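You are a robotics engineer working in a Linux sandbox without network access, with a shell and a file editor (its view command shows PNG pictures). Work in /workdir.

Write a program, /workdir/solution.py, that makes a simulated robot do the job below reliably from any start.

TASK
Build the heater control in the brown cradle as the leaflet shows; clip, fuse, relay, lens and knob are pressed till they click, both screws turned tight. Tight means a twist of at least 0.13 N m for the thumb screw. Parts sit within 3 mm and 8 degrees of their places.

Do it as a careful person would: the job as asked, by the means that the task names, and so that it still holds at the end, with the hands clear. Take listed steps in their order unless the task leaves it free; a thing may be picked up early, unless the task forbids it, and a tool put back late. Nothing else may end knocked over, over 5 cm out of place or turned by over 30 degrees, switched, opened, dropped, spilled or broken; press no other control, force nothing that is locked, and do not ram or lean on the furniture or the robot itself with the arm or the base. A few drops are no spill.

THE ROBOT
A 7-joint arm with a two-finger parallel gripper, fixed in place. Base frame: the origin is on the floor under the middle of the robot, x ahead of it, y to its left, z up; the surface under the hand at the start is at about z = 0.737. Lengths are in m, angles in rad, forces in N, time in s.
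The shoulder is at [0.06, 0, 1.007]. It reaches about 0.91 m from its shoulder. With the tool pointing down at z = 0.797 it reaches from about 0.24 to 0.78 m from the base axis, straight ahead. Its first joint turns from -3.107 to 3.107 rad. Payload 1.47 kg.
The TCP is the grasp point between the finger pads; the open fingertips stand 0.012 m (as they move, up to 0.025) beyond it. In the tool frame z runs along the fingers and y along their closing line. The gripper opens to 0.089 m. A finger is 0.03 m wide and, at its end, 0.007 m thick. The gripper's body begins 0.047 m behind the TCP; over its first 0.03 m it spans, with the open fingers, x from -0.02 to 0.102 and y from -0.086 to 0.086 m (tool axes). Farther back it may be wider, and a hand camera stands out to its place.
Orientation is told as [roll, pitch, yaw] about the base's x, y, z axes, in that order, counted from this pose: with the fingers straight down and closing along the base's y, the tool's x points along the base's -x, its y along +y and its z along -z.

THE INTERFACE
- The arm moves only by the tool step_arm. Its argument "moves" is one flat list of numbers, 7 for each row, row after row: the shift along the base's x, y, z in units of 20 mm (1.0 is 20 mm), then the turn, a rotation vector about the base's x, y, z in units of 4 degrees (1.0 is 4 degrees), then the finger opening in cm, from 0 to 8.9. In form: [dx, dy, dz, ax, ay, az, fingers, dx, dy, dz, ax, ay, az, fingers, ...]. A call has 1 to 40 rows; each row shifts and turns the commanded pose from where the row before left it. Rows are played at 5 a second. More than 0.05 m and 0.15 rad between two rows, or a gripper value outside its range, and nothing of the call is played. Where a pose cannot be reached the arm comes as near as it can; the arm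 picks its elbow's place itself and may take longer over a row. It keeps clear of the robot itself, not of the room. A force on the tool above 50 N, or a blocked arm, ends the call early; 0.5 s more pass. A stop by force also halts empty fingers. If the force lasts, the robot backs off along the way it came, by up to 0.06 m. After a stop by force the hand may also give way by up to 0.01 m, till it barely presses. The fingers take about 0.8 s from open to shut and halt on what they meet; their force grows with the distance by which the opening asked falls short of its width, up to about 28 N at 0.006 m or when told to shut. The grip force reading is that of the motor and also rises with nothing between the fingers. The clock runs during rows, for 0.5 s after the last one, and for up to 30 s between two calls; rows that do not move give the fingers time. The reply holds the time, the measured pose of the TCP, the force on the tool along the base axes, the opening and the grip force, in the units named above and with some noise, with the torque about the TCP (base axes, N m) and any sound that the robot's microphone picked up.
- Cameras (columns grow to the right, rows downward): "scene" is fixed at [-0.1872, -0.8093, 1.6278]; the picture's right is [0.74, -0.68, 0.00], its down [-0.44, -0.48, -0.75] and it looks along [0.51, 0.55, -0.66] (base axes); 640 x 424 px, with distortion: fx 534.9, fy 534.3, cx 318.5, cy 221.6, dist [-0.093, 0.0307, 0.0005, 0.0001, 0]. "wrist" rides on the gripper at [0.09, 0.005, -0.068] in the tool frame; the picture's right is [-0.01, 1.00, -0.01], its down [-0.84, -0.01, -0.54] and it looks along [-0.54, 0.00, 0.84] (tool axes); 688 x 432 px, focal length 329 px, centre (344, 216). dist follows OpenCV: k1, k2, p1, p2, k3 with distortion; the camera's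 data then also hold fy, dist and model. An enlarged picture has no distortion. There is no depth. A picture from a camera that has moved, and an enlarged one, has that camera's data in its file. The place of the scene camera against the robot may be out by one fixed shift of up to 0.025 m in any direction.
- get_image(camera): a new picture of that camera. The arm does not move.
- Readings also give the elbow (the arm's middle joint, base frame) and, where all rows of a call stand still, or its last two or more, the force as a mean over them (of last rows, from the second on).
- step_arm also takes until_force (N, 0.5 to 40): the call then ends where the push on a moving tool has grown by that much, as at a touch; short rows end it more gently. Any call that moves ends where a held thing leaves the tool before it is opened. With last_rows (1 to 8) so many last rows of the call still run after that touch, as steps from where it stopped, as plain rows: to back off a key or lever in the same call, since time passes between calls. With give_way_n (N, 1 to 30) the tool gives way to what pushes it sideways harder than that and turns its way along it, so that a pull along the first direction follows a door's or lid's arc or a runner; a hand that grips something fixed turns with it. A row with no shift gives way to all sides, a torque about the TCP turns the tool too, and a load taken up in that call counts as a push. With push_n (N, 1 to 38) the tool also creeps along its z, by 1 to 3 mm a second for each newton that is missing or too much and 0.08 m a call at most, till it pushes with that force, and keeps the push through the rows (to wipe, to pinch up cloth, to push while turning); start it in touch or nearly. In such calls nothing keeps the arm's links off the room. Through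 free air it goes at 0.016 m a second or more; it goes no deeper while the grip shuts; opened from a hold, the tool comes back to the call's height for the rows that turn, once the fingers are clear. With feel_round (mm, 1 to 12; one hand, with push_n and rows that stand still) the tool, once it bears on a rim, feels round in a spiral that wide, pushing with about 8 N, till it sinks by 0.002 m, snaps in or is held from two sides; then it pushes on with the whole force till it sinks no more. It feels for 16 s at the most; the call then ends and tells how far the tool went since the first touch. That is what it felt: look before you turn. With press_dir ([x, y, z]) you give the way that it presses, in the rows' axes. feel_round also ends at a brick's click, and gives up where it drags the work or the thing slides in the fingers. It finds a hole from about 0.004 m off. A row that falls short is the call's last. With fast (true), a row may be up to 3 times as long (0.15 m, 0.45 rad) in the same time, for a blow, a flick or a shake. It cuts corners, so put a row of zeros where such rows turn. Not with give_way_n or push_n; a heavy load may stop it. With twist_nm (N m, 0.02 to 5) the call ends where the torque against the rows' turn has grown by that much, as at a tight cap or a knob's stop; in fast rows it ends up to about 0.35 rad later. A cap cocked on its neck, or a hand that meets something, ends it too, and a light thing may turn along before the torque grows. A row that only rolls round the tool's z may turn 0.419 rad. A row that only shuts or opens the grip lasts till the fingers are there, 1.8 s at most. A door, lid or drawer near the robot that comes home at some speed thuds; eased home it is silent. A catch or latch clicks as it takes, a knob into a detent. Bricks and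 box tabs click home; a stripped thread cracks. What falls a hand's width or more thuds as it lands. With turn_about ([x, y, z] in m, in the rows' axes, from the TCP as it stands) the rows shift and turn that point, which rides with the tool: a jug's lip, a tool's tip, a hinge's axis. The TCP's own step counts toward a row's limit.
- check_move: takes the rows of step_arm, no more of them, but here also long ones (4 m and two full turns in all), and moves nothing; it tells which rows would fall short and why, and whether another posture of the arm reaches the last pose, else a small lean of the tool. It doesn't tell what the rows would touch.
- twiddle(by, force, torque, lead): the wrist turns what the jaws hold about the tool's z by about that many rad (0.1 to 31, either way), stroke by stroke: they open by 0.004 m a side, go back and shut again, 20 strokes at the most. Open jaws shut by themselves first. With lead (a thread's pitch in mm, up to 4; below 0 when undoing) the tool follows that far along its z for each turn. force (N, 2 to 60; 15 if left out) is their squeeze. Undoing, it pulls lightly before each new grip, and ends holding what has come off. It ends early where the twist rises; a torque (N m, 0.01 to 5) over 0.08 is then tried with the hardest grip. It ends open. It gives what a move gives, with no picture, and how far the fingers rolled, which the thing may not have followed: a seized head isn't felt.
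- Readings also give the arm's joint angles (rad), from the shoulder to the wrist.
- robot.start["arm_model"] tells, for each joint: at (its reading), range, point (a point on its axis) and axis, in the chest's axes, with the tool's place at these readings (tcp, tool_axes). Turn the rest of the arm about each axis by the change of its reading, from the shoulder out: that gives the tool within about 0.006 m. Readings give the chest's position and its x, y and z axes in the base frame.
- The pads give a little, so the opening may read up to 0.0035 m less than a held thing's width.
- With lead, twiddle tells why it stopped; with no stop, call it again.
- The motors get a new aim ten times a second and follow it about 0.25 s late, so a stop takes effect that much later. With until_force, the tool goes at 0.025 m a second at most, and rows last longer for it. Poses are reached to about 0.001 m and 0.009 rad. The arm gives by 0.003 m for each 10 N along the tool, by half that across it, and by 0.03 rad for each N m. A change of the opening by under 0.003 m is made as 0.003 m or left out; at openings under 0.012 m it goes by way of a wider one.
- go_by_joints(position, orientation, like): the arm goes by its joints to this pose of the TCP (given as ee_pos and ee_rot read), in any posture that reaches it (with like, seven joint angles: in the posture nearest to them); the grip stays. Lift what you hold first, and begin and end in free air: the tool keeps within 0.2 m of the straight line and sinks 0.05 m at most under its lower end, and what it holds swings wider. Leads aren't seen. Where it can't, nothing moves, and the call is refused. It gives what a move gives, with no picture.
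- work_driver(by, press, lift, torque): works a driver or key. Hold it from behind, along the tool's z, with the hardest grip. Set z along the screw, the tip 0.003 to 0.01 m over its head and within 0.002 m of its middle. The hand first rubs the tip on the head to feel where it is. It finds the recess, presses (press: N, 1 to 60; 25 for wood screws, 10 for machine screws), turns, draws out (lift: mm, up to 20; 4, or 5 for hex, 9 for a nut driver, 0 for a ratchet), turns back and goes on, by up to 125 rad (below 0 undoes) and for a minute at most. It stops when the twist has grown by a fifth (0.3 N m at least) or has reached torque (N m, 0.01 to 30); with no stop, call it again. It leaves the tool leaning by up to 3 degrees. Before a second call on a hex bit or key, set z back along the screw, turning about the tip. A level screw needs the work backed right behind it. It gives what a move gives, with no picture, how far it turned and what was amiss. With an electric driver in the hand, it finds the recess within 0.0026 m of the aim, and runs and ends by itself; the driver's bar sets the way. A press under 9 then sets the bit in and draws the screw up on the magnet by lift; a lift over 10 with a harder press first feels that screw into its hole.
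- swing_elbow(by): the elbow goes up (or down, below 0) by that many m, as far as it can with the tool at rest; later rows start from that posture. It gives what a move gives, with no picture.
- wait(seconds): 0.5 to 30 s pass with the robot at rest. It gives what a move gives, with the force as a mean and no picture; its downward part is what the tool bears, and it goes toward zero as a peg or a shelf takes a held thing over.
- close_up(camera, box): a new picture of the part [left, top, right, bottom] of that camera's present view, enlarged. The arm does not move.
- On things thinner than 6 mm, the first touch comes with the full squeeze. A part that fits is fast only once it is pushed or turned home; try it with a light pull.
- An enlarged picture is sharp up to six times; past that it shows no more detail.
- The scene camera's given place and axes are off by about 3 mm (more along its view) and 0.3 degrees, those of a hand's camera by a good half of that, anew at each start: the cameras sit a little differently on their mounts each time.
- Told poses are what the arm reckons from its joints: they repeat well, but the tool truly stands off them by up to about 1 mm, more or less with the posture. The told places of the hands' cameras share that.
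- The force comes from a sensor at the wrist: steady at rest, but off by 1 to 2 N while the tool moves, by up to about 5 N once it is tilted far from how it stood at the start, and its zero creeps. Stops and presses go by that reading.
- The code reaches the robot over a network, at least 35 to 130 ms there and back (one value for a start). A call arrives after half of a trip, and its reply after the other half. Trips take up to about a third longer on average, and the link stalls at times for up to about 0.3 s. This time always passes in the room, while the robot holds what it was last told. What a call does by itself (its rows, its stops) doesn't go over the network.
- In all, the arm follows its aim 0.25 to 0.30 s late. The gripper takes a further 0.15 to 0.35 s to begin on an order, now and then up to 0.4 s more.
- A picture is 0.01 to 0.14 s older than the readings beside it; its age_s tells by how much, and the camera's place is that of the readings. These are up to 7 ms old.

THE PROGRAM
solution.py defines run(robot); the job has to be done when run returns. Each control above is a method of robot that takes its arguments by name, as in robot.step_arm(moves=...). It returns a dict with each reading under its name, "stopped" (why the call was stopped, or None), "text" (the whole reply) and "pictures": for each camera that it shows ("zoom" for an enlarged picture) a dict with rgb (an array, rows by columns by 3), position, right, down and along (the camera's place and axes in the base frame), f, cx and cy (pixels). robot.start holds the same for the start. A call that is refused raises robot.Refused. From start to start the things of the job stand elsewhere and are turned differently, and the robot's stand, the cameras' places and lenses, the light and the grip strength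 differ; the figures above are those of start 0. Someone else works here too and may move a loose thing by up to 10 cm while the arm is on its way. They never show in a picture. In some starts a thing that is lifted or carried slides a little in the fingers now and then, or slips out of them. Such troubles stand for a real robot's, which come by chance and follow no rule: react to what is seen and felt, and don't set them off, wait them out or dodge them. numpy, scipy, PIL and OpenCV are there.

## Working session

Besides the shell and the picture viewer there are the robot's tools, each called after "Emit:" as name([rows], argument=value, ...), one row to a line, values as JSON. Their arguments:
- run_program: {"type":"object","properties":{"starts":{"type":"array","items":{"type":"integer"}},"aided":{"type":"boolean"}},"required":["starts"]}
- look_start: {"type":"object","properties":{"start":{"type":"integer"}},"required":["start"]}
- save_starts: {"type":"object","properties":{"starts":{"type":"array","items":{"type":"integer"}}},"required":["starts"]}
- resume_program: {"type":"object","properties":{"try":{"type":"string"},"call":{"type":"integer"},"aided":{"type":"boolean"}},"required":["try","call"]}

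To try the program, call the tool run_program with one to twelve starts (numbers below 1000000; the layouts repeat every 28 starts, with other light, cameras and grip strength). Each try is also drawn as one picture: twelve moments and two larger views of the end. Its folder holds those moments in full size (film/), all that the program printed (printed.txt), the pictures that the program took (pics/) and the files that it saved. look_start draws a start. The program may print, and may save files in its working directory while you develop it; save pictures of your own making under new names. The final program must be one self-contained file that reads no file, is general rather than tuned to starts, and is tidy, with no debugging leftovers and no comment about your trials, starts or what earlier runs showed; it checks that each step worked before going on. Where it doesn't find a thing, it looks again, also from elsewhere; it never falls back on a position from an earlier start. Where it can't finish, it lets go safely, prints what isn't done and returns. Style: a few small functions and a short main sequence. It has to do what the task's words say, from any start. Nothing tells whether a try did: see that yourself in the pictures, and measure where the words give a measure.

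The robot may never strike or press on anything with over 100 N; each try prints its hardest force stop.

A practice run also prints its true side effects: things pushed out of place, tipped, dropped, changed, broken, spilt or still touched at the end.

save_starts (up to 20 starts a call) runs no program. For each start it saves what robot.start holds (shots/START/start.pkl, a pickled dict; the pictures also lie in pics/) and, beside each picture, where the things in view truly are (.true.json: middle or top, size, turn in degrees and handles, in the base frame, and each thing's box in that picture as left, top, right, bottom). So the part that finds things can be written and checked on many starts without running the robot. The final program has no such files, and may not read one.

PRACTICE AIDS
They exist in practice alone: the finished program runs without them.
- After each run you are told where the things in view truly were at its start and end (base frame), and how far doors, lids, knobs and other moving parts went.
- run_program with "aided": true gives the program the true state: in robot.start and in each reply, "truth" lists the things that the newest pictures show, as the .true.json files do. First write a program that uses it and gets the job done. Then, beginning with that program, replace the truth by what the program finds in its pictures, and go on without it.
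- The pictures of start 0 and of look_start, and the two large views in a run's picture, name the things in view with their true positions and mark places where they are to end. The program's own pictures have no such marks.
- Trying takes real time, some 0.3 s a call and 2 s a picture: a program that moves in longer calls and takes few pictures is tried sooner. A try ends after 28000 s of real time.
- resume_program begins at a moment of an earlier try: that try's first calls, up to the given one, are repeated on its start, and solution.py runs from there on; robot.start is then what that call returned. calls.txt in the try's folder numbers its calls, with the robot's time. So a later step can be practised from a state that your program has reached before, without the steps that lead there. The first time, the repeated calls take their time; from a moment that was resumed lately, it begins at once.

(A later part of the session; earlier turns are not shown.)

```bash
cd /workdir/dev; sed -n 1330,1740p ../solution.py
```

```text
    plain = contrast(wide, ground_heights(bench, wide, bench.loose())) < 0.8
    for thing in bench.loose():
        outline = wide.silhouette(thing.shape, thing.pose) > 0
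        if wide.sees(thing.corners).all() and plain[outline].mean() > (0.75 if thing.shape.radius < 50 else 0.2):
            bench.forget(thing)
    for _ in range(30):
        fresh = [patch for patch in patches(bench, wide) if all(length(patch.places[0] - old) > 3 for old in tried)]
        if not fresh or len(bench.things) == len(STEPS) + 3:
            return
        tried.append(fresh[0].places[0])
        view = bench.arm.view(tried[-1], fresh[0].radius + 25)
        if not enter_all(bench, view) and forget_pushed(bench, view):
            enter_all(bench, view)


def measure_rack(bench, rack):
    """Fits the rack to pictures from several sides, as its holes have to be hit."""
    views = []
    for facing in (0, 120, 240):
        pose = vantage(bench, rack.middle, 230, 14, range(facing, facing + 100, 20))
        if pose is not None:
            travel(bench, pose)
            views.append(bench.screened(bench.arm.view(rack.middle, rack.shape.radius), rack))
    starts = [rack.pose @ shift(along) @ turn(yaw * Z) for along in range(-46, 47, 23) for yaw in (0, 180)]
    poses = [refine(views, rack.shape, pose, (8, 8, 0.02, 0.02, 0.02, 5), (8, 6, 4, 3, 2, 1, 0.6)) for pose in starts]
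    rack.pose, rack.read = max(poses, key=lambda pose: agreement(views, rack.shape, pose)), True
    if agreement(views, rack.shape, rack.pose) < 0.55:
        bench.forget(rack)


def survey(bench, found, first=()):
    """Looks over the bench, again and from other places if need be, till found() holds."""
    round_trip = [(-340, 230), (-340, -40), (0, -20), (340, -40), (340, 230)]
    closer = [(x, y) for y in (150, -120) for x in np.sign(y) * np.linspace(400, -400, 5)] + [(-330, 330), (330, 330)]
    places = [(point, 230, 0) for point in first]
    places += [(apply(bench.frame, (*place, 0)), distance, slant)
               for distance, slant, tour in ((340, 0, round_trip), (260, 0, closer), (260, 30, closer)) for place in tour]
    for place in places:
        pose = None if found() else vantage(bench, *place)
        if pose is not None:
            bench.arm.opening = 20.0
            with contextlib.suppress(Trouble):
                travel(bench, pose)
                inspect(bench)
                for rack in bench.named("rack"):
                    if not rack.read:
                        measure_rack(bench, rack)


def picture_work(bench):
    """A picture of the cradle from over its middle, from the same pose each time in a step."""
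    middle, facings = apply(bench.frame, 20 * Z), heading(-bench.frame[:3, 1]) + np.array([0, -30, 30, -60, 60])
    bench.arm.opening = 89.0
    poses = (vantage(bench, middle, distance, 0, facings[:count]) for count in (3, 5) for distance in (260, 220, 180))
    for pose in [bench.work.screens[0][1]] if bench.work else poses:
        if pose is not None:
            travel(bench, pose)
            return bench.arm.view(middle, 100)
    raise Trouble("the camera does not get over the cradle")


def fallen_on_work(bench):
    """Points on the outline of a small part that has come to lie in the cradle during this step, or None."""
    view, (x, y, _) = picture_work(bench), bench.things[0].shape.high
    cells = apply(bench.frame, grid(np.arange(8 - x, x - 8, CELL), np.arange(-y, y, CELL), 20)[:, :, 0])
    now, before = (sample(each.blurred(1.0), each.project(cells)) for each in (view, bench.work))
    now -= np.median(now - before, (0, 1))
    change = length(now - np.clip(now, cv2.erode(before, disc(2)), cv2.dilate(before, disc(2))))
    change = cv2.morphologyEx(change, cv2.MORPH_OPEN, disc(2))
    mask = cv2.morphologyEx(np.uint8(change > np.clip(0.55 * change.max(), 0.3, 0.9)), cv2.MORPH_CLOSE, disc(5))
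    outlines = cv2.findContours(mask, cv2.RETR_EXTERNAL, cv2.CHAIN_APPROX_NONE)[0]
    outline = max(outlines, key=cv2.contourArea, default=None)
    if outline is None or not 15 < cv2.contourArea(outline) * CELL ** 2 < 1600:
        return None
    points = cells[outline[:, 0, 1], outline[:, 0, 0]]
    return view.on_level(view.project(points), np.median(bench.relief().under(points)) + 8)


def box_poses(thing):
    """All the poses in which a plain box would fill the same room."""
    size, middle = thing.shape.high - thing.shape.low, shift(*thing.shape.middle)
    turns = [turn(vector).round() for vector in Rotation.create_group("O").as_rotvec(degrees=True)]
    return [thing.pose @ middle @ other @ inverse(middle) for other in turns
            if np.allclose(np.abs(apply(other, size)), size)]


def read_pointer(view, knob):
    """Turns the knob's pose so that its white line lies on the one in the picture; False if there is none."""
    cells = grid(*[np.linspace(-0.8, 0.8, 161) * knob.shape.high[0]] * 2, knob.shape.high[2])[:, :, 0]
    top = sample(view.blurred(1.0).mean(2), view.project(apply(knob.pose, cells)))
    thin = cv2.morphologyEx(top, cv2.MORPH_TOPHAT, disc(11)) * (length(cells[..., :2]) < 0.8 * knob.shape.high[0])
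    labels = cv2.connectedComponents(np.uint8(thin > thin.max() / 3))[1]
    line = cells[labels == 1 + np.bincount(labels.ravel(), thin.ravel(), 2)[1:].argmax(), :2]
    if len(line) < 100:
        return False
    _, spread, (along, _) = np.linalg.svd(line - line.mean(0), full_matrices=False)
    outward = along @ unit(line.mean(0))
    if spread[0] < 2.5 * spread[1] or abs(outward) < 0.9:
        return False
    knob.pose = knob.pose @ turn((heading(along * outward) - 90) * Z)
    return True


def read_holes(view, cover):
    """Turns the cover's pose end for end if the spindle's hole shows at its other end."""
    hole = cover.shape.solids[0].holes[3].corners.mean(0)
    poses = cover.pose, cover.pose @ turn(180 * Z)
    tones = sample(view.blurred(1.5 * view.zoom(cover.middle)), [[view.project(apply(pose, hole)) for pose in poses]])
    cover.pose, cover.read = poses[tones[0].mean(1).argmin()], True


def examine(bench, thing):
    """Looks at a loose part from near by; returns the part as it is now."""
    pose = vantage(bench, thing.middle, 170 + thing.shape.radius, 14)
    if pose is not None:
        travel(bench, pose)
    bench.forget(thing)
    view = bench.arm.view(thing.middle, thing.shape.radius + 22)
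    entered = enter_all(bench, view)
    seen = [other for other in entered if other.name == thing.name]
    same = min(seen, key=lambda other: length(other.middle - thing.middle), default=thing)
    if not seen:
        mistaken = thing.shape.radius < 50 and any(length(other.middle - thing.middle) < 6 for other in entered)
        if mistaken or not still_there(bench, view, thing):
            raise Trouble(f"the {thing.name} is not where it was")
        enter(bench, thing)
    elif thing.read and length(same.middle - thing.middle) < 10:
        same.pose = min(box_poses(same), key=lambda pose: angle(pose, thing.pose))
        same.read = angle(same.pose, thing.pose) < 25
    if same.name == "knob" and upright(same) and not read_pointer(view, same):
        same.pose = min(box_poses(same), key=lambda pose: pose[2, 2])
    if len(same.kind.marks) == 1 and upright(same) and busyness([view], same, same.pose, Z) < UNSEEN:
        same.read = False
    if same.name == "cover" and bench.height(same) < 3:
        read_holes(view, same)
    return same


def busyness(views, thing, pose, normal):
    """How much the middle of a face varies in the pictures."""
    half, inset = (thing.shape.high - thing.shape.low) / 2, 1.8 if thing.kind.jaws else 6
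    spans = [[way * reach] if way else np.arange(inset - reach, reach - inset, 0.3) for way, reach in zip(normal, half)]
    points = apply(pose, thing.shape.middle + grid(*spans).squeeze())
    tones = [sample(view.blurred(1.0), view.project(points)) for view in views
             if unit(view.eye - points[0, 0]) @ pose[:3, :3] @ normal > 0.15]
    return max((length(tone - cv2.GaussianBlur(tone, (0, 0), 6)).mean() for tone in tones), default=UNSEEN)


def in_doubt(thing):
    """Whether it takes a look from the side to tell which way round a part lies."""
    plain = thing.kind.marks or thing.name == "plunger"
    return plain and not thing.read and (thing.kind.jaws or abs(thing.pose[2, 2]) < 0.9)


def read_marks(bench, thing):
    """Tells a part's faces apart by their marks or its ends by their shape; False if the camera cannot get round it."""
    def likelihood(pose):
        if not thing.kind.marks:
            return agreement(views, thing.shape, refine(views, thing.shape, pose))
        return sum(busyness(views, thing, pose, mark) for mark in thing.kind.marks)

    diagonal = heading(max(thing.pose[:3, :3].T, key=lambda axis: length(axis[:2]))) + 45
    poses = [vantage(bench, thing.middle, 170, 36, diagonal + quarter + np.array([0, -12, 12]))
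             for quarter in (0, 90, 180, 270)]
    pairs = [(a, b) for a, b in zip(poses, poses[2:] + poses[:2]) if a is not None and b is not None]
    if not pairs:
        return False
    views = []
    for pose in min(pairs, key=lambda pair: effort(bench.arm, pair[0])):
        travel(bench, pose)
        views.append(bench.screened(bench.arm.view(thing.middle, thing.shape.radius + 4), thing))
    thing.pose = refine(views, thing.shape, thing.pose)
    if min(agreement([view], thing.shape, thing.pose) for view in views) < 0.4:
        raise Trouble(f"the {thing.name} has moved")
    thing.pose, thing.read = max(box_poses(thing), key=likelihood), True
    return True


# ---------------------------------------------------------------- choosing how to take a part

MARGINS = {3.0: 0.0, 1.5: 0.1, 0.5: 0.25}       # room round the fingers, and the cost of having no more
LEANS = 0, -5, 10, -10, -15, 20, -20, -25, 30, -30, 40, 50, 60
STEEPEST = 78
# The parts that cannot stand by themselves: whose holes in the rack take them, and how aslant.
STANDS = {"screw": ("screw", 0.0), "plunger": ("plunger", 0.23), "lamp": ("plunger", 0.36)}


@dataclass
class Station:
    """A pose of a part at which the hand takes it or lets it go."""
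    cost: float
    pose: np.ndarray
    lift: float         # how much higher than wished the hand must be there
    opening: float
    twist: float


@dataclass
class Grip:
    merit: float
    in_hand: np.ndarray
    width: float
    start: Station
    goal: Station


def alike_poses(kind, pose):
    return [pose @ turn(yaw * Z) for yaw in range(0, 360, 360 // kind.alike)]


def levelled(kind, pose):
    """The nearest pose in which a part of this kind rests on level ground."""
    up = pose[2, :3]
    if kind.jaws:
        rests = X, Y, Z, -X, -Y, -Z, *kind.ups
    else:
        rests = apply(turn(heading(up) * Z), [Z, *kind.ups])
    return pose @ tipped(max(rests, key=up.dot), up)


def level_axes(pose, slope=0.4):
    return [way for way in (X, Y, Z, -X, -Y, -Z) if abs(way @ pose[2, :3]) < slope]


def upright(thing):
    return thing.pose[2, 2] > 0.9


def jaw_face(bench, thing, way):
    """The width that jaws closing along `way` meet, and points 1 mm apart on the face that they bear on."""
    kind, shape = thing.kind, thing.shape
    width, depth, bottom, top = bench.scale * np.array(kind.hold)
    middle, size = (bottom + top) / 2 * Z, np.array([width, depth, top - bottom])
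    whole = way[2] or kind.jaws and np.abs(np.dot(kind.jaws, way)).max() < 0.9
    if whole:
        middle, size = shape.middle, shape.high - shape.low
    across = X if way[2] else np.cross(way, Z)
    axes = np.array([across, np.cross(way, across)])
    sides = length(axes * size) * (bool(kind.jaws or way[2]), 1)
    face = middle + grid(*(spaced(-side / 2, side / 2, 1) for side in sides)).reshape(-1, 2) @ axes
    end = way * (size / 2 - 0.5)
    return length(way * size), face[shape.contains(face + end) & shape.contains(face - end)] if whole else face


def wished_hold(pose, way, width, face, lean, offset):
    """The part's pose in the hand when the fingers reach as far down its face as is useful."""
    placed, facing = apply(pose, face), heading(pose[:3, :3] @ way) - 90
    over_bottom = 15 * abs(np.sin(np.radians(lean))) if pose[2, 2] > 0.9 else -7
    height = max(placed[:, 2].min() + over_bottom, placed[:, 2].max() - 13)
    tool = shift(*placed.mean(0)[:2], height) @ turn(facing * Z) @ shift(offset) @ hand_turn(0, lean)
    return shift(z=fingertip(width)) @ inverse(tool) @ pose


def roomiest(bench, relief, poses, in_hand, width, twist, steepest=STEEPEST):
    """The best of a part's poses for the hand that holds it, or None if it can be at none of them."""
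    stations = []
    for pose in poses:
        tool = pose @ inverse(in_hand)
        lean = facing_and_lean(tool)[1]
        if abs(tool[2, 1]) > 0.05 or not max(-34, -steepest) < lean < steepest or not bench.arm.reaches(tool):
            continue
        wrist, bend, new_twist = bench.arm.posture(tool)
        strain = max(0, 50 - bend) / 300 + max(0, lean - 60) / 50 + max(0, heading(wrist) - 100) / 30
        for margin, cost in MARGINS.items():
            opening = width + 2 * margin + 2.2
            lift = max(0, relief.lift(bench.hand(width, opening, margin), tool))
            cost += lift / 10 + abs(new_twist - twist) / 2000 + strain
            stations.append(Station(cost, pose, lift, opening, new_twist))
            if not lift:
                break
    return min(stations, key=lambda station: station.cost, default=None)


def tried_grip(bench, relief, starts, goals, in_hand, width, face, steepest):
    """The grip that is nearest to the wished one and leaves the hand clear at both ends, or None."""
    start = roomiest(bench, relief, starts, in_hand, width, bench.arm.wrist_turn(bench.arm.aim))
    if start is None or start.lift > 14:
        return None
    in_hand = in_hand @ shift(*(-start.lift * start.pose[2, :3]))
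    goal = roomiest(bench, relief, goals, in_hand, width, start.twist, steepest)
    if goal is None:
        return None
    in_hand = in_hand @ shift(*(-goal.lift * goal.pose[2, :3]))
    if relief.lift(bench.hand(width, start.opening, 0.5), start.pose @ inverse(in_hand)) > 0.01:
        return None
    ridge = np.linalg.matrix_rank(face - face[0], 0.1) == 1
    x, _, z = apply(in_hand, face).T
    borne = (np.abs(x) < 15 - 4 * ridge * abs(in_hand[2, 2])) & (z < fingertip(width) - 2.2 * ridge)
    bearing = min(1, borne.sum() / min(0.8 * len(face), 10 if ridge else 140))
    costs = start.cost + goal.cost - (start.lift + goal.lift) / 10
    return Grip(bearing - costs, in_hand, width, start, goal) if bearing > 0.14 else None


def plan_grip(bench, thing, goals, steepest=STEEPEST, pose=None):
    """The best grip by which a part can be taken from where it lies to one of the goals, or None."""
    kind, relief, best = thing.kind, bench.relief(thing, sink=0.9), None
    pose = levelled(kind, thing.pose if pose is None else pose)
    if pose[2, 2] > 0.9:
        starts = alike_poses(kind, pose)
        ways = [apply(turn(yaw * Z), Y) for yaw in range(0, 360 // kind.alike, 90 if kind.jaws else 20)]
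    else:
        starts, ways = [pose], level_axes(pose, 0.1)
    options = sorted((abs(lean) / 100 + abs(offset) / 70 + 0.3 * abs(way[2]), lean, offset, i)
                     for lean in LEANS for offset in range(-12, 13, 3) for i, way in enumerate(ways))
    faces = [jaw_face(bench, thing, way) for way in ways]
    for cost, lean, offset, i in options:
        if best and 1 - cost < best.merit + 0.02:
            break
        if faces[i][0] < 75:
            in_hand = wished_hold(pose, ways[i], *faces[i], lean, offset)
            grip = tried_grip(bench, relief, starts, goals, in_hand, *faces[i], steepest)
            if grip and (best is None or grip.merit - cost > best.merit):
                grip.merit, best = grip.merit - cost, grip
    return best


def free_places(bench, thing, up):
    """For each of a few clear and handy spots on the bench, the poses in which a part could be left there."""
    border = max(60, thing.shape.radius + 15)
    spots = grid(*(np.arange(low + border, high - border, 20) for low, high in bench.AREA), 0)
    spots = apply(bench.frame, spots.reshape(-1, 3))
    spots = spots[np.abs(length((spots - bench.arm.shoulder)[:, :2]) - 500) < 130]
    others = np.vstack([apply(other.pose, other.shape.edges[::4, :3]) for other in bench.things if other is not thing])
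    room = KDTree(others[:, :2]).query(spots[:, :2])[0]
    merit = np.minimum(room, thing.shape.radius + 60) - length(spots - thing.middle) / 10
    rest, relief, outline = thing.shape.lying(tipped(up, Z)), bench.relief(thing), thing.shape.room(10)
    for _ in range(8):
        spot = spots[merit.argmax()]
        merit[length(spots - spot) < 50] = -np.inf
        poses = [shift(*spot) @ turn(yaw * Z) @ rest for yaw in range(0, 360, 30)]
        yield [pose for pose in poses if relief.under(apply(pose, outline)).max() < bench.level + 1]


def grip_to_stand(bench, thing, pose):
    """A grip that tips a lying part so far that it settles on its foot, or stands it in the rack if it has
    no foot to speak of. A part that is on its head is laid down first."""
    up, shape = levelled(thing.kind, pose)[2, :3], thing.shape
    if up[2] < -0.9:
        rest, slope = min(thing.kind.ups, key=lambda up: abs(up[2])), 0.35
    else:
        rest, slope = Z, np.clip((shape.solids[0].corners @ up).max() / shape.high[2], 0.26, 0.35)
    if rest[2] and thing.name in STANDS:
        owner, slope = STANDS[thing.name]
        aslant = tipped(unit(Z + slope * up), Z) @ shift(z=-1.5 * bench.scale)
        goals = [shift(*hole[:2, 3], bench.level + 15.5 * bench.scale) @ turn(yaw * Z) @ aslant
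                 for hole in bench.rack_poses(owner) for yaw in range(0, 360, 20)]
    else:
        goals = sum(itertools.islice(free_places(bench, thing, unit(rest + slope * up)), 3), [])
    relief, outline = bench.relief(thing), shape.hull(-1)
    return plan_grip(bench, thing, [goal for goal in goals if relief.lift(outline, goal) < 1], pose=pose)


def grips_aside(bench, thing):
    """Grips that move a part, lying as it does, to clear spots and turn it in various ways."""
    up = levelled(thing.kind, thing.pose)[2, :3]
    for poses in free_places(bench, thing, up.round() if thing.kind.jaws else up):
        while grip := plan_grip(bench, thing, poses):
            yield grip
            poses = [pose for pose in poses if angle(pose, grip.goal.pose) > 40]


def grip_for_another(bench, thing, next_grip=lambda pose: True):
    """A grip that moves a part to a pose from which next_grip(pose) finds a way on, or None."""
    return next((grip for grip in itertools.islice(grips_aside(bench, thing), 10) if next_grip(grip.goal.pose)), None)


# ---------------------------------------------------------------- handling parts

def settle(arm, goal):
    """Comes down to a pose till the hand is as near to it as the joints' friction allows."""
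    for _ in range(4):
        carefully(arm.follow([*between(arm.aim, shift(z=4) @ goal, 5), shift(z=2) @ goal, goal], until_force=6))
        if length((arm.pose - goal)[:2, 3]) < 0.4:
            return


def take(bench, thing, grip):
    """Looks at a part once more from over it, and picks it up."""
    arm, shape, tool = bench.arm, thing.shape, grip.start.pose @ inverse(grip.in_hand)
    thing.pose = thing.pose @ inverse(levelled(thing.kind, thing.pose)) @ grip.start.pose
    above = shift(z=bench.relief().lift(bench.hand(0, grip.start.opening, 3), tool) + 4)
    arm.opening = grip.start.opening
    travel(bench, shift(z=12) @ above @ tool)
    views = [bench.screened(arm.view(thing.middle, shape.radius + 5), thing)]
    tilt = 0.1 if bench.height(thing) < 3 else 2
    thing.pose = refine(views, shape, thing.pose, (2, 2, 0.02, tilt, tilt, 4), (3, 2, 1.5, 1, 0.6, 0.4))
    if agreement(views, shape, thing.pose) < 0.35:
        raise Trouble(f"the {thing.name} has moved")
    tool = levelled(thing.kind, thing.pose) @ inverse(grip.in_hand)
    if grip.start.opening < grip.width + 6:
        settle(arm, above @ tool)
    else:
        arm.move(above @ tool, 8)
    arm.move(inverse(above) @ arm.aim, 4, until_force=4)
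    if arm.pose[2, 3] > tool[2, 3] + 2:
        raise Trouble(f"the fingers met something by the {thing.name}")
    arm.set_fingers(0)
    if not -4 < arm.width - grip.width < (1.2 if thing.kind.jaws else 2):
        arm.set_fingers(grip.start.opening)
        arm.rise(above[2, 3] + 6, 6)
        bench.forget(thing)
        raise Trouble(f"the jaws missed the {thing.name}")
    bench.held, bench.grip = thing, grip
    bench.in_hand = shift(*(inverse(arm.pose) @ tool)[:3, 3] * (1, 0, 1)) @ grip.in_hand
    bench.in_hand = seen_hold(bench, (1, 0.5, 0.02, 0.15, 0.3, 0.3))
    carefully(arm.rise(above[2, 3] + 6, 6))


def carefully(stopped):
    if stopped:
        raise Trouble(f"the arm stopped: {stopped}")
```

```bash
cd /workdir/dev; sed -n 1740,2130p ../solution.py
```

```text
        raise Trouble(f"the arm stopped: {stopped}")


def seen_hold(bench, spread):
    """The held part's pose in the hand; it may be off by `spread`: ahead, sideways, up, and about these."""
    arm, thing = bench.arm, bench.held
    thing.pose = arm.pose @ bench.in_hand
    views = [bench.screened(arm.view(thing.middle, thing.shape.radius + 6), thing)]
    seen = refine(views, thing.shape, thing.pose, spread, (2.5, 2, 1.5, 1, 0.6, 0.4, 0.3),
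                  turn(facing_and_lean(arm.pose)[0] * Z))
    found, in_view = support(views, thing.shape, seen)
    if found < 0.3 * in_view - 1 or arm.width < bench.grip.width - 4:
        raise Trouble(f"the {thing.name} has slipped")
    thing.pose = seen
    if thing.name == "knob" and upright(thing):
        read_pointer(views[0], thing)
    return inverse(arm.pose) @ thing.pose


def check_hold(bench):
    """Takes note if the held part has slid in the fingers."""
    seen = seen_hold(bench, (0.03, 0.3, 3, 0.15, 4, 0.3))
    gaps = length(apply(seen - bench.in_hand, bench.held.shape.corners))
    if gaps.mean() > 0.9 or angle(seen, bench.in_hand) > 3:
        bench.in_hand = seen


def true_goal(bench, goal, hosts):
    """A pose on other things, corrected by where the camera sees them from here."""
    view, change, depth = bench.arm.view(goal[:3, 3], 35 + bench.held.shape.radius), np.eye(4), 0.03
    for host in (bench.named(name)[0] for name in hosts):
        views = [bench.screened(view, host)]
        seen = refine(views, host.shape, change @ host.pose, (1, 1, depth, 0.1, 0.1, 1), (2, 1.5, 1, 0.7, 0.5, 0.3))
        if agreement(views, host.shape, seen) > 0.3:
            change, depth = seen @ inverse(host.pose), 0.02
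    return change @ goal


def bring(bench, goal, hosts=()):
    """Carries the held part to just over a pose; returns the pose as measured from there."""
    arm, thing = bench.arm, bench.held
    above = shift(z=max(0, bench.relief().lift(thing.shape.room(2), goal)) + 2.5)
    if thing.name == "cover" and hosts:
        travel(bench, shift(*(25 * Z - 70 * bench.frame[:3, 1])) @ above @ goal @ inverse(bench.in_hand))
        thing.pose = arm.pose @ bench.in_hand
        goal, hosts = true_goal(bench, goal, hosts), ()
    travel(bench, shift(z=6) @ above @ goal @ inverse(bench.in_hand))
    check_hold(bench)
    if hosts:
        goal = true_goal(bench, goal, hosts)
    settle(arm, above @ goal @ inverse(bench.in_hand))
    return goal


def misfit(bench, goal):
    """How far the held part is from a pose, along the cradle's axes."""
    return bench.frame[:3, :3].T @ (bench.arm.pose @ bench.in_hand - goal)[:3, 3]


def let_go(bench, pose):
    arm, thing = bench.arm, bench.held
    arm.set_fingers(bench.grip.goal.opening)
    thing.pose, bench.held = pose, None
    arm.rise(bench.relief().lift(bench.load(), arm.aim) + 14, 6)


def insert(bench, goal, hosts, proud, force):
    """Brings the held part to a pose, measuring anew if it does not go in; returns the pose as measured."""
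    for attempts in (range(6), [0, *range(6, 13)], range(13)):
        seen = bring(bench, goal, hosts)
        if feel_in(bench, seen, attempts, proud, force):
            return seen
    raise Trouble(f"the {bench.held.name} does not go in")


def carry_aside(bench, thing, grip):
    take(bench, thing, grip)
    if apply(grip.goal.pose, thing.shape.corners)[:, 2].min() > bench.level + 3:
        insert(bench, grip.goal.pose, ("rack",), 1.2, 3)
        let_go(bench, shift(z=-6) @ grip.goal.pose)
    else:
        put_down(bench, grip.goal.pose)


def put_down(bench, pose):
    """Leaves the held part on the bench."""
    thing = bench.held
    travel(bench, shift(z=12) @ pose @ inverse(bench.in_hand))
    bench.arm.rise(-14, 1.5, until_force=3)
    rest = levelled(thing.kind, pose)
    let_go(bench, shift(z=bench.level - apply(rest, thing.shape.corners)[:, 2].min()) @ rest)


def free_hand(bench):
    """After a trouble: puts down the part that is held, or notes where it has left the jaws."""
    arm, thing = bench.arm, bench.held
    if thing is None:
        return
    thing.pose = arm.pose @ bench.in_hand
    if arm.width < 2:
        bench.held = None
        return bench.forget(thing)
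    stations = (roomiest(bench, bench.relief(), poses, bench.grip.in_hand, arm.width, arm.wrist_turn(arm.aim))
                for poses in free_places(bench, thing, bench.grip.start.pose[2, :3]))
    bench.grip.goal = next(filter(None, stations), bench.grip.start)
    put_down(bench, bench.grip.goal.pose)


def feel_in(bench, goal, attempts, proud, force):
    """Lowers the held part to less than `proud` over its place; where it meets a rim it tries beside that spot."""
    arm = bench.arm
    for attempt in attempts:
        aside = apply(turn(137.5 * attempt * Z), 0.7 * np.sqrt(max(0, attempt - 1)) * X)
        tool = shift(*aside) @ goal @ inverse(bench.in_hand)
        if attempt:
            over = shift(z=misfit(bench, goal)[2] + 2) @ tool
            arm.follow([shift(z=3) @ arm.aim, shift(z=2) @ over, over])
        arm.move(shift(z=-1.5) @ tool, 1.5, until_force=force)
        if arm.width < bench.grip.width - 4:
            raise Trouble(f"the {bench.held.name} has slipped")
        if misfit(bench, goal)[2] < proud:
            return True
    return False


def press_home(bench, thing):
    """Presses on a part with the shut fingers, harder and harder, till it clicks or has sunk to its place.
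    The arm bends outward as it presses, so its aim is drawn in to keep the push straight."""
    arm = bench.arm
    tool = shift(*thing.pose[:3, 3]) @ hand_turn(facing_and_lean(arm.aim)[0])
    tool = shift(z=bench.relief().lift(bench.hand(0, 0, 0), tool)) @ tool

    def home(proud):
        return arm.clicked if thing.kind.clicks else arm.pose[2, 3] < tool[2, 3] + proud

    arm.set_fingers(0)
    travel(bench, shift(z=14) @ tool)
    settle(arm, shift(z=7) @ tool)
    arm.move(shift(z=-2) @ tool, 2, until_force=4)
    touch, started = arm.aim, arm.pose[2, 3] < tool[2, 3] + 5
    while started and not home(0.4) and arm.force[2] < 39 and arm.aim[2, 3] > touch[2, 3] - 30:
        arm.move(shift(*(0.12 * arm.force[:2] + 0.75 * unit((arm.shoulder - thing.middle)[:2])), -2) @ arm.aim)
    done = home(1.5)
    arm.follow([*between(arm.aim, touch, 4), *between(touch, shift(z=20) @ touch, 8)])
    return done


def tighten(bench, screw):
    """Turns a screw that stands in its hole, by a grip that fits its head when it is down; tells if it is tight."""
    arm, (width, _, bottom, _) = bench.arm, bench.scale * np.array(screw.kind.hold)
    place = apply(screw.pose, (bottom + 2.8 + fingertip(width)) * Z)
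    arm.opening = width + 8
    travel(bench, shift(*(place + 25 * Z)) @ hand_turn(heading(arm.shoulder - place)))
    for _ in range(6):
        settle(arm, shift(*place) @ hand_turn(facing_and_lean(arm.aim)[0]))
        if stopped := arm.twiddle(12):
            break
    arm.set_fingers(width + 8)
    arm.rise(30)
    return "rose to the torque" in stopped


def sits(thing, goal, proud=3):
    """Whether a part is within the leaflet's tolerance of a pose, or at most `proud` over it."""
    gap = apply(thing.pose - goal, thing.shape.middle)
    turned = min(angle(thing.pose, pose) for pose in alike_poses(thing.kind, goal))
    return length(gap[:2]) < 3 and gap[2] < proud and turned < (14 if thing.kind.alike > 4 else 7)


def secure(bench, thing, goal, proud=True):
    """Presses or screws a part that is in its seat home if it needs that, and checks that it sits there."""
    thing.pose, screw = goal, thing.name == "screw"
    if proud and not any((tighten if screw else press_home)(bench, thing) for _ in range(2)):
        bench.jams += 1
        raise Trouble(f"the {thing.name} does not go home")
    seen = still_there(bench, bench.arm.view(thing.middle, thing.shape.radius + 8), thing) and sits(thing, goal)
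    if not (seen or screw or thing.kind.clicks):
        raise Trouble(f"the {thing.name} does not sit in its place")


def start_screw(bench, goal, hosts):
    """Feels the cover with the held screw's tip, sets the screw in deeper than that and starts its thread."""
    beside = shift(*(goal - bench.frame)[:2, 3] / 10, 18) @ goal
    travel(bench, beside @ inverse(bench.in_hand))
    check_hold(bench)
    bench.arm.touch_down(12)
    goal = insert(bench, goal, hosts, misfit(bench, goal)[2] - 3.3, 10)
    bench.arm.twiddle(4)
    return goal


def install(bench, thing, grip):
    arm, seat = bench.arm, bench.seat
    take(bench, thing, grip)
    arm.clicked, bench.jams, goal = False, 0, shift(z=-seat.drop) @ grip.goal.pose
    if thing.name == "screw":
        goal, home = start_screw(bench, goal, seat.hosts), False
    else:
        goal = insert(bench, goal, seat.hosts, 3.6, 10)
        home = arm.clicked if thing.kind.clicks else misfit(bench, goal)[2] < 1
    let_go(bench, goal)
    secure(bench, thing, goal, not home)


def pinches(bench, outline):
    """Cost, opening and pose of upright grips across an outline, each as deep down as there is room."""
    arm, relief = bench.arm, bench.relief()
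    for facing, offset in itertools.product(range(0, 360, 10), range(-24, 25, 3)):
        axes = shift(*outline.mean(0)) @ turn(facing * Z) @ shift(offset)
        x, y, _ = apply(inverse(axes), outline).T
        if np.mean(np.abs(x) < 15) > 0.45:
            low, high = y[np.abs(x) < 16].min(), y[np.abs(x) < 16].max()
            tool, opening = axes @ shift(y=(low + high) / 2) @ DOWN, round(high - low + 5)
            tool = shift(z=relief.lift(bench.hand(0, opening, 1), tool)) @ tool
            if arm.reaches(tool):
                yield tool[2, 3] + opening / 2 + abs(offset) / 6 + effort(arm, tool) / 40, opening, tool


def fish_out(bench, name, outline):
    """Pinches a part that lies anyhow on the work, and leaves it on the bench."""
    arm, thing = bench.arm, Thing(name, bench.shapes[name], shift(*outline.mean(0)))
    options = list(pinches(bench, outline))
    if not options:
        raise Trouble(f"the {name} cannot be reached")
    _, arm.opening, tool = min(options, key=lambda pinch: pinch[0])
    travel(bench, shift(z=50) @ tool)
    arm.move(tool, 4, until_force=4)
    arm.set_fingers(0)
    arm.rise(bench.level + 150 - arm.aim[2, 3], 8)
    if arm.width > 2:
        spot = bench.last_seen[name] = next(filter(None, free_places(bench, thing, Z)))[0][:3, 3]
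        travel(bench, shift(*(spot + 150 * Z)) @ hand_turn(heading(arm.shoulder - spot)))
        arm.rise(-124, 4, until_force=3)
        arm.set_fingers(arm.width + 25)
        arm.rise(70)


def drag(bench, thing):
    """Draws a part over the bench with the fingertips, toward the robot if that way is clear."""
    arm, others = bench.arm, bench.relief(thing)
    inward, outline = heading(arm.shoulder - thing.middle), apply(thing.pose, thing.shape.room(3))
    opening, border = (20.0, 70) if thing.shape.radius > 50 else (0.0, 45)
    hand = bench.hand(opening, opening, 0)
    ways = sorted(itertools.product((0, 25, -25, 50, -50, 90, -90, 135, -135, 180), (130, 70, 25)),
                  key=lambda way: abs(way[0]) - way[1] / 2)
    for (aside, reach), lean, facing in itertools.product(ways, (0, 15, 25, 35, 45), (0, 45, -45, 90, -90)):
        way = apply(turn((inward + aside) * Z), reach * X)
        track = outline + np.linspace(10 * unit(way), way, 20)[:, None]
        if others.under(track).max() > bench.level + 1 or bench.edge_distance(thing.middle + way) < border:
            continue
        tool = shift(*thing.middle) @ hand_turn(inward + facing, lean) @ shift(15 * np.sign(lean), 0, -fingertip(opening))
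        tool = shift(z=bench.relief().lift(hand, tool)) @ tool
        if all(arm.reaches(pose) and others.lift(hand, pose) < -3 for pose in between(tool, shift(*way) @ tool, 5)):
            arm.opening = opening
            travel(bench, shift(z=12) @ tool)
            arm.rise(-20, 2, until_force=2)
            arm.rise(-2.5)
            arm.move(shift(*way) @ arm.aim, 4, until_force=12)
            thing.pose = shift(*(arm.pose - tool)[:2, 3]) @ thing.pose
            arm.rise(30)
            return
    raise Trouble(f"the {thing.name} cannot be gripped")


# ---------------------------------------------------------------- the job

def search(bench, name):
    """Looks for the missing parts of a kind: on the work, where they were last, and then everywhere."""
    def all_known():
        return len(bench.loose(name)) >= bench.lacks(name)

    for _ in range(5):
        outline = None if all_known() or bench.lacks("chassis") else fallen_on_work(bench)
        if outline is None:
            break
        fish_out(bench, name, outline)
    survey(bench, all_known, [bench.last_seen.pop(name)] if name in bench.last_seen else [])


def next_part(bench):
    """The part to handle next: one that is in the way in the cradle, or else the handiest one for the seat."""
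    name = bench.seat.name
    for missed in dict.fromkeys([name, *bench.last_seen]):
        search(bench, missed)
    if not bench.loose(name):
        raise Failure(f"no {name} is to be seen")
    strays = [thing for thing in bench.loose() if thing.name != name and in_cradle(bench, thing)]
    return min(strays or bench.loose(name),
               key=lambda thing: length(thing.middle - bench.arm.aim[:3, 3]) - 500 * upright(thing))


def in_cradle(bench, thing):
    """Whether a small part is over the cradle."""
    return thing.shape.radius < 50 and bench.things[0].spans(thing.middle)


def make_room(bench, thing):
    """Deals with a part that cannot be gripped where it lies: moves its neighbour, or else drags the part."""
    outline = KDTree(apply(thing.pose, thing.shape.room(0)))
    for other in bench.loose():
        if other is not thing and outline.query(apply(other.pose, other.shape.room(0)))[0].min() < 22:
            other = examine(bench, other)
            if grip := grip_for_another(bench, other):
                return carry_aside(bench, other, grip)
    drag(bench, thing)


def move_on(bench, thing, grip):
    if grip:
        carry_aside(bench, thing, grip)
    else:
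        make_room(bench, thing)


def stand_up(bench, thing):
    """Stands a part on its foot, or first lays it where a sounder grip can do that."""
    def sound(least, pose):
        grip = grip_to_stand(bench, thing, pose)
        return grip if grip and grip.merit > least else None

    grips = (sound(least, thing.pose) or grip_for_another(bench, thing, functools.partial(sound, least + 0.12))
             for least in (-0.15, -0.5, -np.inf))
    move_on(bench, thing, next(filter(None, grips), None))


def advance(bench):
    """Takes a part one move nearer to the seat that is next; tells whether it is there."""
    seat, thing = bench.seat, examine(bench, next_part(bench))
    goal, stray = bench.seat_pose(seat), thing.name != seat.name

    def grip_to_fit(pose):
        goals = alike_poses(thing.kind, shift(z=seat.drop) @ goal)
        return plan_grip(bench, thing, goals, 32 if thing.shape.radius > 50 else 12, pose)

    if not stray and sits(thing, goal, 9 if thing.name == "screw" else 4 - 2.5 * bench.jams):
        secure(bench, thing, goal)
        thing.pose, thing.fixed = goal, True
    elif in_cradle(bench, thing) and not bench.lacks("chassis"):
        bench.forget(thing)
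        fish_out(bench, thing.name, apply(thing.pose, thing.shape.hull(1)))
    elif stray or in_doubt(thing) and not read_marks(bench, thing):
        move_on(bench, thing, grip_for_another(bench, thing))
    elif not upright(thing):
        stand_up(bench, thing)
    elif grip := grip_to_fit(thing.pose):
        install(bench, thing, grip)
        thing.pose, thing.fixed = goal, True
    else:
        move_on(bench, thing, grip_for_another(bench, thing, grip_to_fit))
    return thing.fixed


def fit_part(bench, seat):
    arm = bench.arm
    bench.seat, bench.work, bench.jams, arm.clicked, arm.reserve = seat, None, 0, False, 0.0
    for _ in range(14):
        try:
            free_hand(bench)
            bench.work = bench.work or picture_work(bench)
            if advance(bench):
                return
        except Trouble as trouble:
            print(f"{seat.name}: {trouble}")
    raise Failure(f"the {seat.name} could not be fitted")


def withdraw(arm, bench):
    """Puts down what is still held and takes the hand well clear."""
    if bench:
        with contextlib.suppress(Trouble):
            free_hand(bench)
    park(arm)


def run(robot):
    arm, bench, fitted = Arm(robot), None, 0
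    try:
        bench = meet_bench(arm)
        survey(bench, lambda: len(bench.things) == len(STEPS) + 3)
        feel_level(bench)
        for seat in STEPS:
            fit_part(bench, seat)
            fitted += 1
    except (Trouble, Failure) as reason:
        print(f"Stopped, as {reason}. Not fitted: {', '.join(seat.name for seat in STEPS[fitted:])}.")
    withdraw(arm, bench)
```

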